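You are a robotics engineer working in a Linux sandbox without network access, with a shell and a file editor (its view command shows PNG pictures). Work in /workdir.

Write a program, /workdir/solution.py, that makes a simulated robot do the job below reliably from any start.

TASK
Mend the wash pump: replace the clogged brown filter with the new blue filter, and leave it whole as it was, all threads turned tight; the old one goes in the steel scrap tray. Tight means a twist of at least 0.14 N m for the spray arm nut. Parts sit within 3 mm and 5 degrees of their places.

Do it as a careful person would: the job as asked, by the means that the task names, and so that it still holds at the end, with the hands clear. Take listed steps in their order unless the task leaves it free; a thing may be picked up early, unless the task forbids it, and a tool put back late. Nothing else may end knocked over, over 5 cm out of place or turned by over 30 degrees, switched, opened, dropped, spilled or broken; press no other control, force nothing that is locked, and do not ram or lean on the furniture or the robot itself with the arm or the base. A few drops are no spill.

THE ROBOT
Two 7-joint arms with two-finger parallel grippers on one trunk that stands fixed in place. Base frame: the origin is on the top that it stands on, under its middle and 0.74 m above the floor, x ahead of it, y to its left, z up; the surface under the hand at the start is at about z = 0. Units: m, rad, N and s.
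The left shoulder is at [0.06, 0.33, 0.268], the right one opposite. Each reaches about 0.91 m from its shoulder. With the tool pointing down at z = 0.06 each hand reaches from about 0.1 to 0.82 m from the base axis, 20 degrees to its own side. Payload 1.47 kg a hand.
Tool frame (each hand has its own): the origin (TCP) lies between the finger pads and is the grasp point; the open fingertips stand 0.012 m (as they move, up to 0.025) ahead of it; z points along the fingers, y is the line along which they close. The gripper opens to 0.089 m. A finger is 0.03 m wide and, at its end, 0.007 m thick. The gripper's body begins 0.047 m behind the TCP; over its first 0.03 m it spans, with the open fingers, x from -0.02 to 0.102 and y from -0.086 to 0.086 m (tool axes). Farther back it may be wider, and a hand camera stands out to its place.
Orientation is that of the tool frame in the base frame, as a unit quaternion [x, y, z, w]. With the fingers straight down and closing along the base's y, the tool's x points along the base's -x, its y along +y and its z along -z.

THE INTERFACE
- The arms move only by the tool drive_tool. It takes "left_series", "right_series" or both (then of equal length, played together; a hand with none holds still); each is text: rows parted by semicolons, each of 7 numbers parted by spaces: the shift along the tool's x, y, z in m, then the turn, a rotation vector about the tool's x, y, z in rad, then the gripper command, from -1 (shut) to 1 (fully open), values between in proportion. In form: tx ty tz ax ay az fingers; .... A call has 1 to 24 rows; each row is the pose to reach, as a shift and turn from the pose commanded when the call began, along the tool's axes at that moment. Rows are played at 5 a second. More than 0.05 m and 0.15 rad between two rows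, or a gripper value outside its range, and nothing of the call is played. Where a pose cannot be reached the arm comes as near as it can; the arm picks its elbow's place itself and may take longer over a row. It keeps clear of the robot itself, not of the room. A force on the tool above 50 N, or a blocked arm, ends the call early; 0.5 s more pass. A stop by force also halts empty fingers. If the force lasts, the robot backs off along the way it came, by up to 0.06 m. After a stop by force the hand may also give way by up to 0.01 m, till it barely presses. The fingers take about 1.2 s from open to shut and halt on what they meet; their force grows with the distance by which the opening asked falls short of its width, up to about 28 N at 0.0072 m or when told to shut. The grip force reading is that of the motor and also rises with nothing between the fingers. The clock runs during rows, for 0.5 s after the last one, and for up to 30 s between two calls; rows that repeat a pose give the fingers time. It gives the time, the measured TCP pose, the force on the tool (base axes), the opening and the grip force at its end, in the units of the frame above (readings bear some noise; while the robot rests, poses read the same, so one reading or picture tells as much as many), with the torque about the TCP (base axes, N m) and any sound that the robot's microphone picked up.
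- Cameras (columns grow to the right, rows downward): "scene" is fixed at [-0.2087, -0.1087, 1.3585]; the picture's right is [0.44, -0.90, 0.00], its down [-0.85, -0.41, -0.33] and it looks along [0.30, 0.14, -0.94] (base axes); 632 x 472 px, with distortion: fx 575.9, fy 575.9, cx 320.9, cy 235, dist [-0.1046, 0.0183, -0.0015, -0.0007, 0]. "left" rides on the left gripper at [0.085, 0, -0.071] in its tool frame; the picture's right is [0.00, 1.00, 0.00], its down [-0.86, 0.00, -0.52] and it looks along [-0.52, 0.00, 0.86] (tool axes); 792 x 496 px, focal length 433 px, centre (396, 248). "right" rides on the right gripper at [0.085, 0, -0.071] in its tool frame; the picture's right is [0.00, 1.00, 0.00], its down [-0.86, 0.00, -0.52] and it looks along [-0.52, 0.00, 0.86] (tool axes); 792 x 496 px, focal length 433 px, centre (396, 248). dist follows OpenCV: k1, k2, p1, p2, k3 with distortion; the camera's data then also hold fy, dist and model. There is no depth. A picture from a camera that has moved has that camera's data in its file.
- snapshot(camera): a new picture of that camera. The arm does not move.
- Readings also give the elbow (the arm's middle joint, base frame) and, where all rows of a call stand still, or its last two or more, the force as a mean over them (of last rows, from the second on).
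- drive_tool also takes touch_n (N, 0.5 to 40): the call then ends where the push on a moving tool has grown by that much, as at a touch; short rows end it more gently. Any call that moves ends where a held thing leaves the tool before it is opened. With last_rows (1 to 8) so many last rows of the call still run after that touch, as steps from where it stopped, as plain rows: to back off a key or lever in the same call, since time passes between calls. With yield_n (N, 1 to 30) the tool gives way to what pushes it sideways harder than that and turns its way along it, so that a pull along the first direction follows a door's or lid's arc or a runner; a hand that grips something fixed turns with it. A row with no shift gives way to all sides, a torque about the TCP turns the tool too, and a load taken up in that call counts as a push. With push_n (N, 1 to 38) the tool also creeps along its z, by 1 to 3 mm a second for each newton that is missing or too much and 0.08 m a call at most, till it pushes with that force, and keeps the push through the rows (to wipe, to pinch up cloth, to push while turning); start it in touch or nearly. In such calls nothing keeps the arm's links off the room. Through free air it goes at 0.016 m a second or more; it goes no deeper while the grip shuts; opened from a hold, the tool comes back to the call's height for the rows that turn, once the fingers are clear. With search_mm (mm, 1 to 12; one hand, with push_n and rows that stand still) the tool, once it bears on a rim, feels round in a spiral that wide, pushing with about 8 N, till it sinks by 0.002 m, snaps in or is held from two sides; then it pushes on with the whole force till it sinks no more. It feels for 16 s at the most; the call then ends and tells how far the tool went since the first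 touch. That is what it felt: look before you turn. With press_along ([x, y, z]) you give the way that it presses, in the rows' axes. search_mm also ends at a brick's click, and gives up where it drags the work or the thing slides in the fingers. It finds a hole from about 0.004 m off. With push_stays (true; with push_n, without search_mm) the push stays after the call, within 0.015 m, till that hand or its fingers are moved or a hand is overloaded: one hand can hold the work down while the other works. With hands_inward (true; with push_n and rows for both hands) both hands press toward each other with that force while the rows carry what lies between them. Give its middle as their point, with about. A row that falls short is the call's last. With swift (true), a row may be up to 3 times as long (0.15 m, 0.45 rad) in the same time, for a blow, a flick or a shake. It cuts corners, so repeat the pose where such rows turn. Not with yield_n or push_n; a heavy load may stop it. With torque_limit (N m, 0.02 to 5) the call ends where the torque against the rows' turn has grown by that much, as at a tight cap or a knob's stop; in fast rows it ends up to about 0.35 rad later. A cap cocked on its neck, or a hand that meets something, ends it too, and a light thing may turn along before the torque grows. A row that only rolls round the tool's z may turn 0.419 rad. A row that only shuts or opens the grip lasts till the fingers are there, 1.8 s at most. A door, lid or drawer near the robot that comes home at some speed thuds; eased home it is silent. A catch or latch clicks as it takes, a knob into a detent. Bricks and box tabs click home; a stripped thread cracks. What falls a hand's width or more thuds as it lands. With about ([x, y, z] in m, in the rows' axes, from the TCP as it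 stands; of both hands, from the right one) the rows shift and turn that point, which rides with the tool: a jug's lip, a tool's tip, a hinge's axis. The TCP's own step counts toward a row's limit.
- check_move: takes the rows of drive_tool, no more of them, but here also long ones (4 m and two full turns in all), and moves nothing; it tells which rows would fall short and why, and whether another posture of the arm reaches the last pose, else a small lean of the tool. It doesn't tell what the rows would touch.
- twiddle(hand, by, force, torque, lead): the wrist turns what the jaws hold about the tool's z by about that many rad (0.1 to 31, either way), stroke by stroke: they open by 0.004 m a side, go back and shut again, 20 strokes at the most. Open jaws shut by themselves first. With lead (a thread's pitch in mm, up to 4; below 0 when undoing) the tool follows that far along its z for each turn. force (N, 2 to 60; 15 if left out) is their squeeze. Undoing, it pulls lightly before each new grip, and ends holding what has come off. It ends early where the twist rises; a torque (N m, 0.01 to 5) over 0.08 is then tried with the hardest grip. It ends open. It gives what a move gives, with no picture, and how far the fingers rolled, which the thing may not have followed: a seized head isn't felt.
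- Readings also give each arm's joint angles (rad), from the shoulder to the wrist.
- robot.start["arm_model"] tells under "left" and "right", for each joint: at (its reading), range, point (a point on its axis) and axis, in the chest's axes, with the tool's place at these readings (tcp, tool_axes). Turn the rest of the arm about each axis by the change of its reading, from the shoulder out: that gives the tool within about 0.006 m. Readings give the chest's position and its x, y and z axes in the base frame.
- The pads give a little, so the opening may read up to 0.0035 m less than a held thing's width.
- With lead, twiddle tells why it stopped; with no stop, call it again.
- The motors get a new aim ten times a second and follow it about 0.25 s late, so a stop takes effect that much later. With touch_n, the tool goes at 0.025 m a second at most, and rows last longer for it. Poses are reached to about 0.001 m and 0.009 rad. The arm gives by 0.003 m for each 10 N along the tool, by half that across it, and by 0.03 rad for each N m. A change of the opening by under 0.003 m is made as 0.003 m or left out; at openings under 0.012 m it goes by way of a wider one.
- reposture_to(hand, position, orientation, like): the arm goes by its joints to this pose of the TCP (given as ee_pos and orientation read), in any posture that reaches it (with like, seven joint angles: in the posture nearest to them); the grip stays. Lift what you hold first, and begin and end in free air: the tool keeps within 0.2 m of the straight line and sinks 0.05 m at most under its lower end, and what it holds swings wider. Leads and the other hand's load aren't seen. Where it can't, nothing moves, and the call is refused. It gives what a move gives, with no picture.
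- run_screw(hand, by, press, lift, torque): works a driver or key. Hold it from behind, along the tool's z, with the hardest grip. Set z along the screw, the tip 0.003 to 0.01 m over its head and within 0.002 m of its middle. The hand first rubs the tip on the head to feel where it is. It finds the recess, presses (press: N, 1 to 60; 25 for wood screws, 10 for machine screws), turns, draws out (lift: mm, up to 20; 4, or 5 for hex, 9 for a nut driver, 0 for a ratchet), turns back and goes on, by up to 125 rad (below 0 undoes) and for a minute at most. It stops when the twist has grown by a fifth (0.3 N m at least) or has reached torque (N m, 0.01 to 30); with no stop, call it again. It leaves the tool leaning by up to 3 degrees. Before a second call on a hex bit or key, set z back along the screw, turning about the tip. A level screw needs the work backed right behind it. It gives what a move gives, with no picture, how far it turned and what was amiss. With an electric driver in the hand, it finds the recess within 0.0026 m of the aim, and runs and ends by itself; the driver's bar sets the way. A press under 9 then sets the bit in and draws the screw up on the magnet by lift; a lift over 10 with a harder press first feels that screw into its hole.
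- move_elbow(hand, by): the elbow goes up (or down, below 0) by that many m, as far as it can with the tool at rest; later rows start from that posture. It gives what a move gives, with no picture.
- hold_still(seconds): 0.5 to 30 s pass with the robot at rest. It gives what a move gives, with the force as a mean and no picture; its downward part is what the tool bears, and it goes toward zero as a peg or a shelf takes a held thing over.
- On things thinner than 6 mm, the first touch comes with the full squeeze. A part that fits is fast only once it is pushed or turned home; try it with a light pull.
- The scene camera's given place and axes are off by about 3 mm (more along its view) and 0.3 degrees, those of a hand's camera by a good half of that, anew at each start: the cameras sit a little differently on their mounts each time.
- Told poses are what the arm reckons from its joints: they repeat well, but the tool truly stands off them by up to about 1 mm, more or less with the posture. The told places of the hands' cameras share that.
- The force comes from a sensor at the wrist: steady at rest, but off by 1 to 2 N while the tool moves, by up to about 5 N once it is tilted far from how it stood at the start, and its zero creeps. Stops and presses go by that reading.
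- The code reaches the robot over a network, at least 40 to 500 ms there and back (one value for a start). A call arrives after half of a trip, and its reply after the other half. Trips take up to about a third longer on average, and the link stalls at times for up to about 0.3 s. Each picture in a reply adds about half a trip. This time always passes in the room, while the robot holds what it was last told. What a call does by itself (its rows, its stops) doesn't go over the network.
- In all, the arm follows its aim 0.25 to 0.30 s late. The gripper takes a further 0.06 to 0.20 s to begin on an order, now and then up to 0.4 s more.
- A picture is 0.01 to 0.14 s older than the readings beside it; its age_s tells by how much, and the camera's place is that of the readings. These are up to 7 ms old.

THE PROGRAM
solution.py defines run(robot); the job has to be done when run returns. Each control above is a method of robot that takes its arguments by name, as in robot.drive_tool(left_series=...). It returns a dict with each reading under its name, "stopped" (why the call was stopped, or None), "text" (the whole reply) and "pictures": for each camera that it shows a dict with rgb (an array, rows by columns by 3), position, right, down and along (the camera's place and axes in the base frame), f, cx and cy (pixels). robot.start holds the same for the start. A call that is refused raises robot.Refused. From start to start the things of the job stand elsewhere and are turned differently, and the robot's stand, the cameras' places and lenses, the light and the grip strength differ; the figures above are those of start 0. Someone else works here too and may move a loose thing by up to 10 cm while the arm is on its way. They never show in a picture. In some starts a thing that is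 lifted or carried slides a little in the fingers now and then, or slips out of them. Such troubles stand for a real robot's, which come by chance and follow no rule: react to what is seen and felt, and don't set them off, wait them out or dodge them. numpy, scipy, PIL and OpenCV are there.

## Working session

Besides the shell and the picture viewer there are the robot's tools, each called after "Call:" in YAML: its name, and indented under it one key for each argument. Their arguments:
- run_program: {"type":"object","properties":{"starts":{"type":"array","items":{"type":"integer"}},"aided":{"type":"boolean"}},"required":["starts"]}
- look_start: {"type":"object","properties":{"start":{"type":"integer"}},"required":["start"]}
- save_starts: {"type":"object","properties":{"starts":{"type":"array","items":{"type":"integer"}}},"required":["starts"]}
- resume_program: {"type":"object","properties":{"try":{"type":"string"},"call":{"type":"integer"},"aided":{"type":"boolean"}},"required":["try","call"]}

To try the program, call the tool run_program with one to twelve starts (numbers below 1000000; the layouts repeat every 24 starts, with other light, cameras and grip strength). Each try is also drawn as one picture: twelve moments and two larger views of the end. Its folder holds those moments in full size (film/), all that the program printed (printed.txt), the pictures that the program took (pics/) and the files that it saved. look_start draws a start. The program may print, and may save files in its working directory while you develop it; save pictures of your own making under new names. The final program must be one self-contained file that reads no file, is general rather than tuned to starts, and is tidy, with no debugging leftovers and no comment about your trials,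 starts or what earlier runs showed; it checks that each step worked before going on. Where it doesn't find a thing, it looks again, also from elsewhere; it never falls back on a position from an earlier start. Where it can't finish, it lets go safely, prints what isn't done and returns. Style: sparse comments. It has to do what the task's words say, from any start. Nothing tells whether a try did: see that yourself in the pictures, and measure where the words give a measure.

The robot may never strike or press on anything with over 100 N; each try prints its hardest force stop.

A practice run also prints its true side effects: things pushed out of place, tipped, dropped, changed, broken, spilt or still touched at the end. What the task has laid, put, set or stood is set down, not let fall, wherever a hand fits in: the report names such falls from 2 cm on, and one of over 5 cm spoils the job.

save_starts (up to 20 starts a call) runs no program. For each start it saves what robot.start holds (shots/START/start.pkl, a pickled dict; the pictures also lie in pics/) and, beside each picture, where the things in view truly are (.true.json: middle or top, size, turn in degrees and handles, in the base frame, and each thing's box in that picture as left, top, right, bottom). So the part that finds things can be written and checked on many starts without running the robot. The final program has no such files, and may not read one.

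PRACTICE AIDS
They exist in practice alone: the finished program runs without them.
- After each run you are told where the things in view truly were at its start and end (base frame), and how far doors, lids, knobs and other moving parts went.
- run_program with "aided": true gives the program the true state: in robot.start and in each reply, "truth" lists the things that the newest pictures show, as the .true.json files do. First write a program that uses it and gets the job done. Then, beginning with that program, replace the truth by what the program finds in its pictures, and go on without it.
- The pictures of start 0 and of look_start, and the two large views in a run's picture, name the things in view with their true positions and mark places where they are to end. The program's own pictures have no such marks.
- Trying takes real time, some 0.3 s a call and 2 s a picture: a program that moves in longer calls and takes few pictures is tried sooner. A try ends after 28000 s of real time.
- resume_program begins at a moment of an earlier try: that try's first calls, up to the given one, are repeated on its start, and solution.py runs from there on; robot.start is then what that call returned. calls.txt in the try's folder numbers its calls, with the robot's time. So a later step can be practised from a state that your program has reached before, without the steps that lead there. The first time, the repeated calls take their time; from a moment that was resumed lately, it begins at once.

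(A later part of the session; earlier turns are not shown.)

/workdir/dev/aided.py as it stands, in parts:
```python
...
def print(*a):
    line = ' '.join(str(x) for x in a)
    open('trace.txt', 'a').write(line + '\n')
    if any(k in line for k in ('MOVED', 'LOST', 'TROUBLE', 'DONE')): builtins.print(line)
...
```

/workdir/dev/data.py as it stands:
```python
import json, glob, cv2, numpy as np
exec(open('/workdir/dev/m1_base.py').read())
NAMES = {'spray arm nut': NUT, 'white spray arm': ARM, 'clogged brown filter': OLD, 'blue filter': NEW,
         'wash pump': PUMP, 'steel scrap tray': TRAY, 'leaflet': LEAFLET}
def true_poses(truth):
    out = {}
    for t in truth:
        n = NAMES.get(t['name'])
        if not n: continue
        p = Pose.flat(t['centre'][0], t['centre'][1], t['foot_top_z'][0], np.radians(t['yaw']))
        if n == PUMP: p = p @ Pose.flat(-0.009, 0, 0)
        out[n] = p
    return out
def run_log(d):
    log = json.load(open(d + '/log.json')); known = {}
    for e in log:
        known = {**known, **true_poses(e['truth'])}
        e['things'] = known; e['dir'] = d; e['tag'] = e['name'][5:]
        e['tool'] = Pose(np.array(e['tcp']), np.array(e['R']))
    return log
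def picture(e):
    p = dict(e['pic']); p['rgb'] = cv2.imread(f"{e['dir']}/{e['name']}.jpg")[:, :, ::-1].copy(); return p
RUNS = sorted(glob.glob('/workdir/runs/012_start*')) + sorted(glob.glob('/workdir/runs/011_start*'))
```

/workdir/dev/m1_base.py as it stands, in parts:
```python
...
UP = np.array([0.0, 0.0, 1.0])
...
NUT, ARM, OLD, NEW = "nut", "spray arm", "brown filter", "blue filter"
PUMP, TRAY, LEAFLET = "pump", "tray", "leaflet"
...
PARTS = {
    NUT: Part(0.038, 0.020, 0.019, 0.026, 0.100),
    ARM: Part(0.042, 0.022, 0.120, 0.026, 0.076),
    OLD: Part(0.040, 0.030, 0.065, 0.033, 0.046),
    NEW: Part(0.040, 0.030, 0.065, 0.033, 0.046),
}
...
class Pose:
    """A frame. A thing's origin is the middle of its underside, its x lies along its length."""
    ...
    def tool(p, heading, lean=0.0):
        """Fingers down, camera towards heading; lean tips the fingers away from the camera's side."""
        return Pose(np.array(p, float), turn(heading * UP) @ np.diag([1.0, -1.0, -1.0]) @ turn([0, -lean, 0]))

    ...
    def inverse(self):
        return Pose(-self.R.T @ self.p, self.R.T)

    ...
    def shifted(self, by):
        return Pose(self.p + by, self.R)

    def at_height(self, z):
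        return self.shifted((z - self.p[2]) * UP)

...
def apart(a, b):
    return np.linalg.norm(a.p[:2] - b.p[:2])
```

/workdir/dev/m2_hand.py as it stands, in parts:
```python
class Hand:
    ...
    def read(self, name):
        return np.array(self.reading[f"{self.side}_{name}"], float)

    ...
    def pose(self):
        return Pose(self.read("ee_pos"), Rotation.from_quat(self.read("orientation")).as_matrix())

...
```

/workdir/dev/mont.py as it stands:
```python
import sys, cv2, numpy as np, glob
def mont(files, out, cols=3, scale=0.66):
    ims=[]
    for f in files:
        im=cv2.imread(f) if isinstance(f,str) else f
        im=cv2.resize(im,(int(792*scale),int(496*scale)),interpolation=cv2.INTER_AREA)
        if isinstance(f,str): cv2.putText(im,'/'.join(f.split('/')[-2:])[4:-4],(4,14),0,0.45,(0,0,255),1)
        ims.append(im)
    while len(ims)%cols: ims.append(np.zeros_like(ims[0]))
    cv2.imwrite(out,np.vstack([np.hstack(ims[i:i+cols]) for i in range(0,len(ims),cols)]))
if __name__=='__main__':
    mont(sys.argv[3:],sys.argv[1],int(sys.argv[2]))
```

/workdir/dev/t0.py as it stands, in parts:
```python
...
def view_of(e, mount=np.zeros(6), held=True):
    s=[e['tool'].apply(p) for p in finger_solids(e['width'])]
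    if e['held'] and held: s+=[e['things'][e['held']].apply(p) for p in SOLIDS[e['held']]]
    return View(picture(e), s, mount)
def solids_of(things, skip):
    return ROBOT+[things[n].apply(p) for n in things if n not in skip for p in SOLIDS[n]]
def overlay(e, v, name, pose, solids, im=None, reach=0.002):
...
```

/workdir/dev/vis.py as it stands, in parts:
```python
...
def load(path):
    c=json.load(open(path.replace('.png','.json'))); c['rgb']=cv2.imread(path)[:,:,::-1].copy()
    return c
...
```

```bash
cd /workdir/dev; cat > t5.py <<'E'
exec(open('/workdir/dev/t0.py').read())
import pickle
from mont import mont
M=pickle.load(open('mounts.pkl','rb')); st={}; ab={}; bad=[]
np.set_printoptions(precision=2)
for d in RUNS:
    L=run_log(d); inhand=None
    for e in L:
        if e['cam']!='left': continue
        T=e['things']; n=e['held']
        if n and (e['tag'].startswith('grip') or e['tag']=='off'): inhand=e['tool'].inverse()@T[n]
        if n and e['tag'][:4] in ('grip','lift','over','down') and e['width']>0.03:
            v=view_of(e,M[d],held=False); g=e['tool']@inhand
            so=solids_of(T,[n])
            R=[fit(n,g.shifted(-dz*UP),[v],so,0.003,level=0.002,rise=0.004,tilt=0.03) for dz in (0,0.005,0.01)]
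            s=max(R,key=lambda r:r.support)
            err=(s.pose.p-T[n].p)@Pose.tool([0,0,0],e['tool'].yaw).R*1000
            st.setdefault((n,e['tag'][:4]),[]).append([*err,np.degrees(s.pose.tilt),s.support,s.seen,s.doubt*1000])
            if (g.p[2]-T[n].p[2])>0.002 and e['tag'][:4]=='over': print(d[-7:],e['name'],'slid',((T[n].p-g.p)*1000),'err',err,'sup %.2f'%s.support)
            if e['tag'][:4]=='over' and (s.support<0.45 or np.linalg.norm(err)>3.5): bad.append(overlay(e,v,n,s.pose,so))
        if e['tag'] in('bare','calib','hover_bro','left_blu','left_spr'):
            v=view_of(e,M[d])
            for n in PARTS:
                if apart(T[n],T[PUMP])>0.01 and apart(e['tool'],T[PUMP])<0.02:
                    ab.setdefault((n,e['tag']),[]).append(fit(n,T[PUMP].at_height(PARTS[n].seat),[v],solids_of(T,[n,OLD,NEW]),0.003,level=0.001).support)
for k in sorted(st):
    a=np.array(st[k]); print('%-13s %-5s n=%2d'%(*k,len(a)),'mean',a[:,:3].mean(0),'sd',a[:,:3].std(0),'tilt',np.percentile(a[:,3],[50,100]),'sup',np.percentile(a[:,4],[0,50]),'seen %.2f'%a[:,5].min(),'doubt %.2f'%a[:,6].max())
for k in sorted(ab): print('absent',k,np.percentile(ab[k],[50,100]))
print(len(bad)); mont(bad[::max(1,len(bad)//6)][:6],'/tmp/a.png',3,0.8)
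E
python t5.py
```

```text
start11 d035_over_spr slid [-0.28 -0.03 -4.  ] err [ 0.63  0.93 -3.83] sup 0.90
_start6 d061_over_nut slid [ 0.79 -0.63 -3.81] err [ 1.38 -0.95 -2.04] sup 0.78
_start6 d062_over_nut slid [ 0.79 -0.13 -3.91] err [ 1.7 -0.  -2. ] sup 0.79
_start8 d050_over_bro slid [  0.41   0.18 -10.8 ] err [-1.14  0.51 -0.1 ] sup 0.79
_start8 d059_over_blu slid [  0.93   0.3  -10.  ] err [-1.52  1.05 -1.38] sup 0.85
blue filter   down  n=14 mean [-0.21 -0.18 -0.16] sd [0.98 0.68 0.44] tilt [0.23 0.37] sup [0.75 0.83] seen 0.70 doubt 0.10
blue filter   grip  n=14 mean [-0.25  0.05  0.61] sd [0.83 0.65 0.39] tilt [0.21 0.72] sup [0.8  0.88] seen 0.80 doubt 0.10
blue filter   lift  n=14 mean [-0.37  0.14  0.58] sd [0.77 0.8  0.49] tilt [0.28 0.99] sup [0.8  0.88] seen 0.79 doubt 0.11
blue filter   over  n=14 mean [-0.31  0.03  0.08] sd [1.02 0.74 0.58] tilt [0.44 1.35] sup [0.76 0.85] seen 0.80 doubt 0.11
brown filter  down  n=15 mean [-0.37 -0.13  1.02] sd [0.93 0.99 0.41] tilt [0.41 0.54] sup [0.73 0.76] seen 0.81 doubt 0.10
brown filter  grip  n=15 mean [ 0.09  0.15 -0.76] sd [1.05 0.54 0.5 ] tilt [0.14 0.32] sup [0.81 0.88] seen 0.74 doubt 0.10
brown filter  lift  n=15 mean [0.14 0.   0.74] sd [1.03 0.76 0.47] tilt [0.37 0.56] sup [0.72 0.75] seen 0.81 doubt 0.10
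brown filter  over  n=15 mean [ 0.15  0.12 -0.08] sd [1.06 0.86 0.44] tilt [0.36 1.53] sup [0.65 0.72] seen 0.81 doubt 0.12
nut           down  n=30 mean [ 1.8  -0.03 -1.94] sd [2.07 0.73 0.54] tilt [2.67 3.28] sup [0.51 0.74] seen 0.88 doubt 0.52
nut           grip  n=30 mean [ 3.23  0.1  -3.08] sd [2.89 0.73 1.99] tilt [3.06 5.47] sup [0.44 0.74] seen 0.91 doubt 0.49
nut           lift  n=30 mean [ 1.35  0.13 -1.97] sd [0.91 0.85 0.75] tilt [2.48 3.64] sup [0.4  0.68] seen 0.91 doubt 0.52
nut           over  n=31 mean [ 1.21  0.11 -1.75] sd [0.97 0.71 0.66] tilt [2.21 3.46] sup [0.38 0.63] seen 0.91 doubt 0.60
spray arm     down  n=29 mean [-0.14 -0.05 -0.46] sd [0.96 0.85 0.47] tilt [0.34 0.8 ] sup [0.83 0.91] seen 0.55 doubt 0.32
spray arm     grip  n=33 mean [-0.01  0.04 -0.52] sd [0.94 0.83 0.5 ] tilt [0.29 0.56] sup [0.81 0.9 ] seen 0.55 doubt 0.31
spray arm     lift  n=30 mean [-0.2  -0.12 -0.43] sd [0.92 0.84 0.54] tilt [0.36 0.63] sup [0.81 0.89] seen 0.62 doubt 0.31
spray arm     over  n=30 mean [-0.16  0.01 -0.77] sd [1.04 0.96 0.81] tilt [0.4  1.81] sup [0.76 0.88] seen 0.62 doubt 0.33
absent ('blue filter', 'bare') [0.   0.01]
absent ('blue filter', 'calib') [0.29 0.57]
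absent ('blue filter', 'hover_bro') [0.33 0.52]
absent ('brown filter', 'bare') [0.   0.05]
absent ('brown filter', 'left_blu') [0.19 0.48]
absent ('brown filter', 'left_spr') [0.13 0.33]
absent ('nut', 'bare') [0.14 0.17]
absent ('nut', 'hover_bro') [0.34 0.41]
absent ('nut', 'left_blu') [0.17 0.43]
absent ('nut', 'left_spr') [0.23 0.32]
absent ('spray arm', 'bare') [0.11 0.19]
absent ('spray arm', 'hover_bro') [0.24 0.29]
absent ('spray arm', 'left_blu') [0.27 0.42]
6
```

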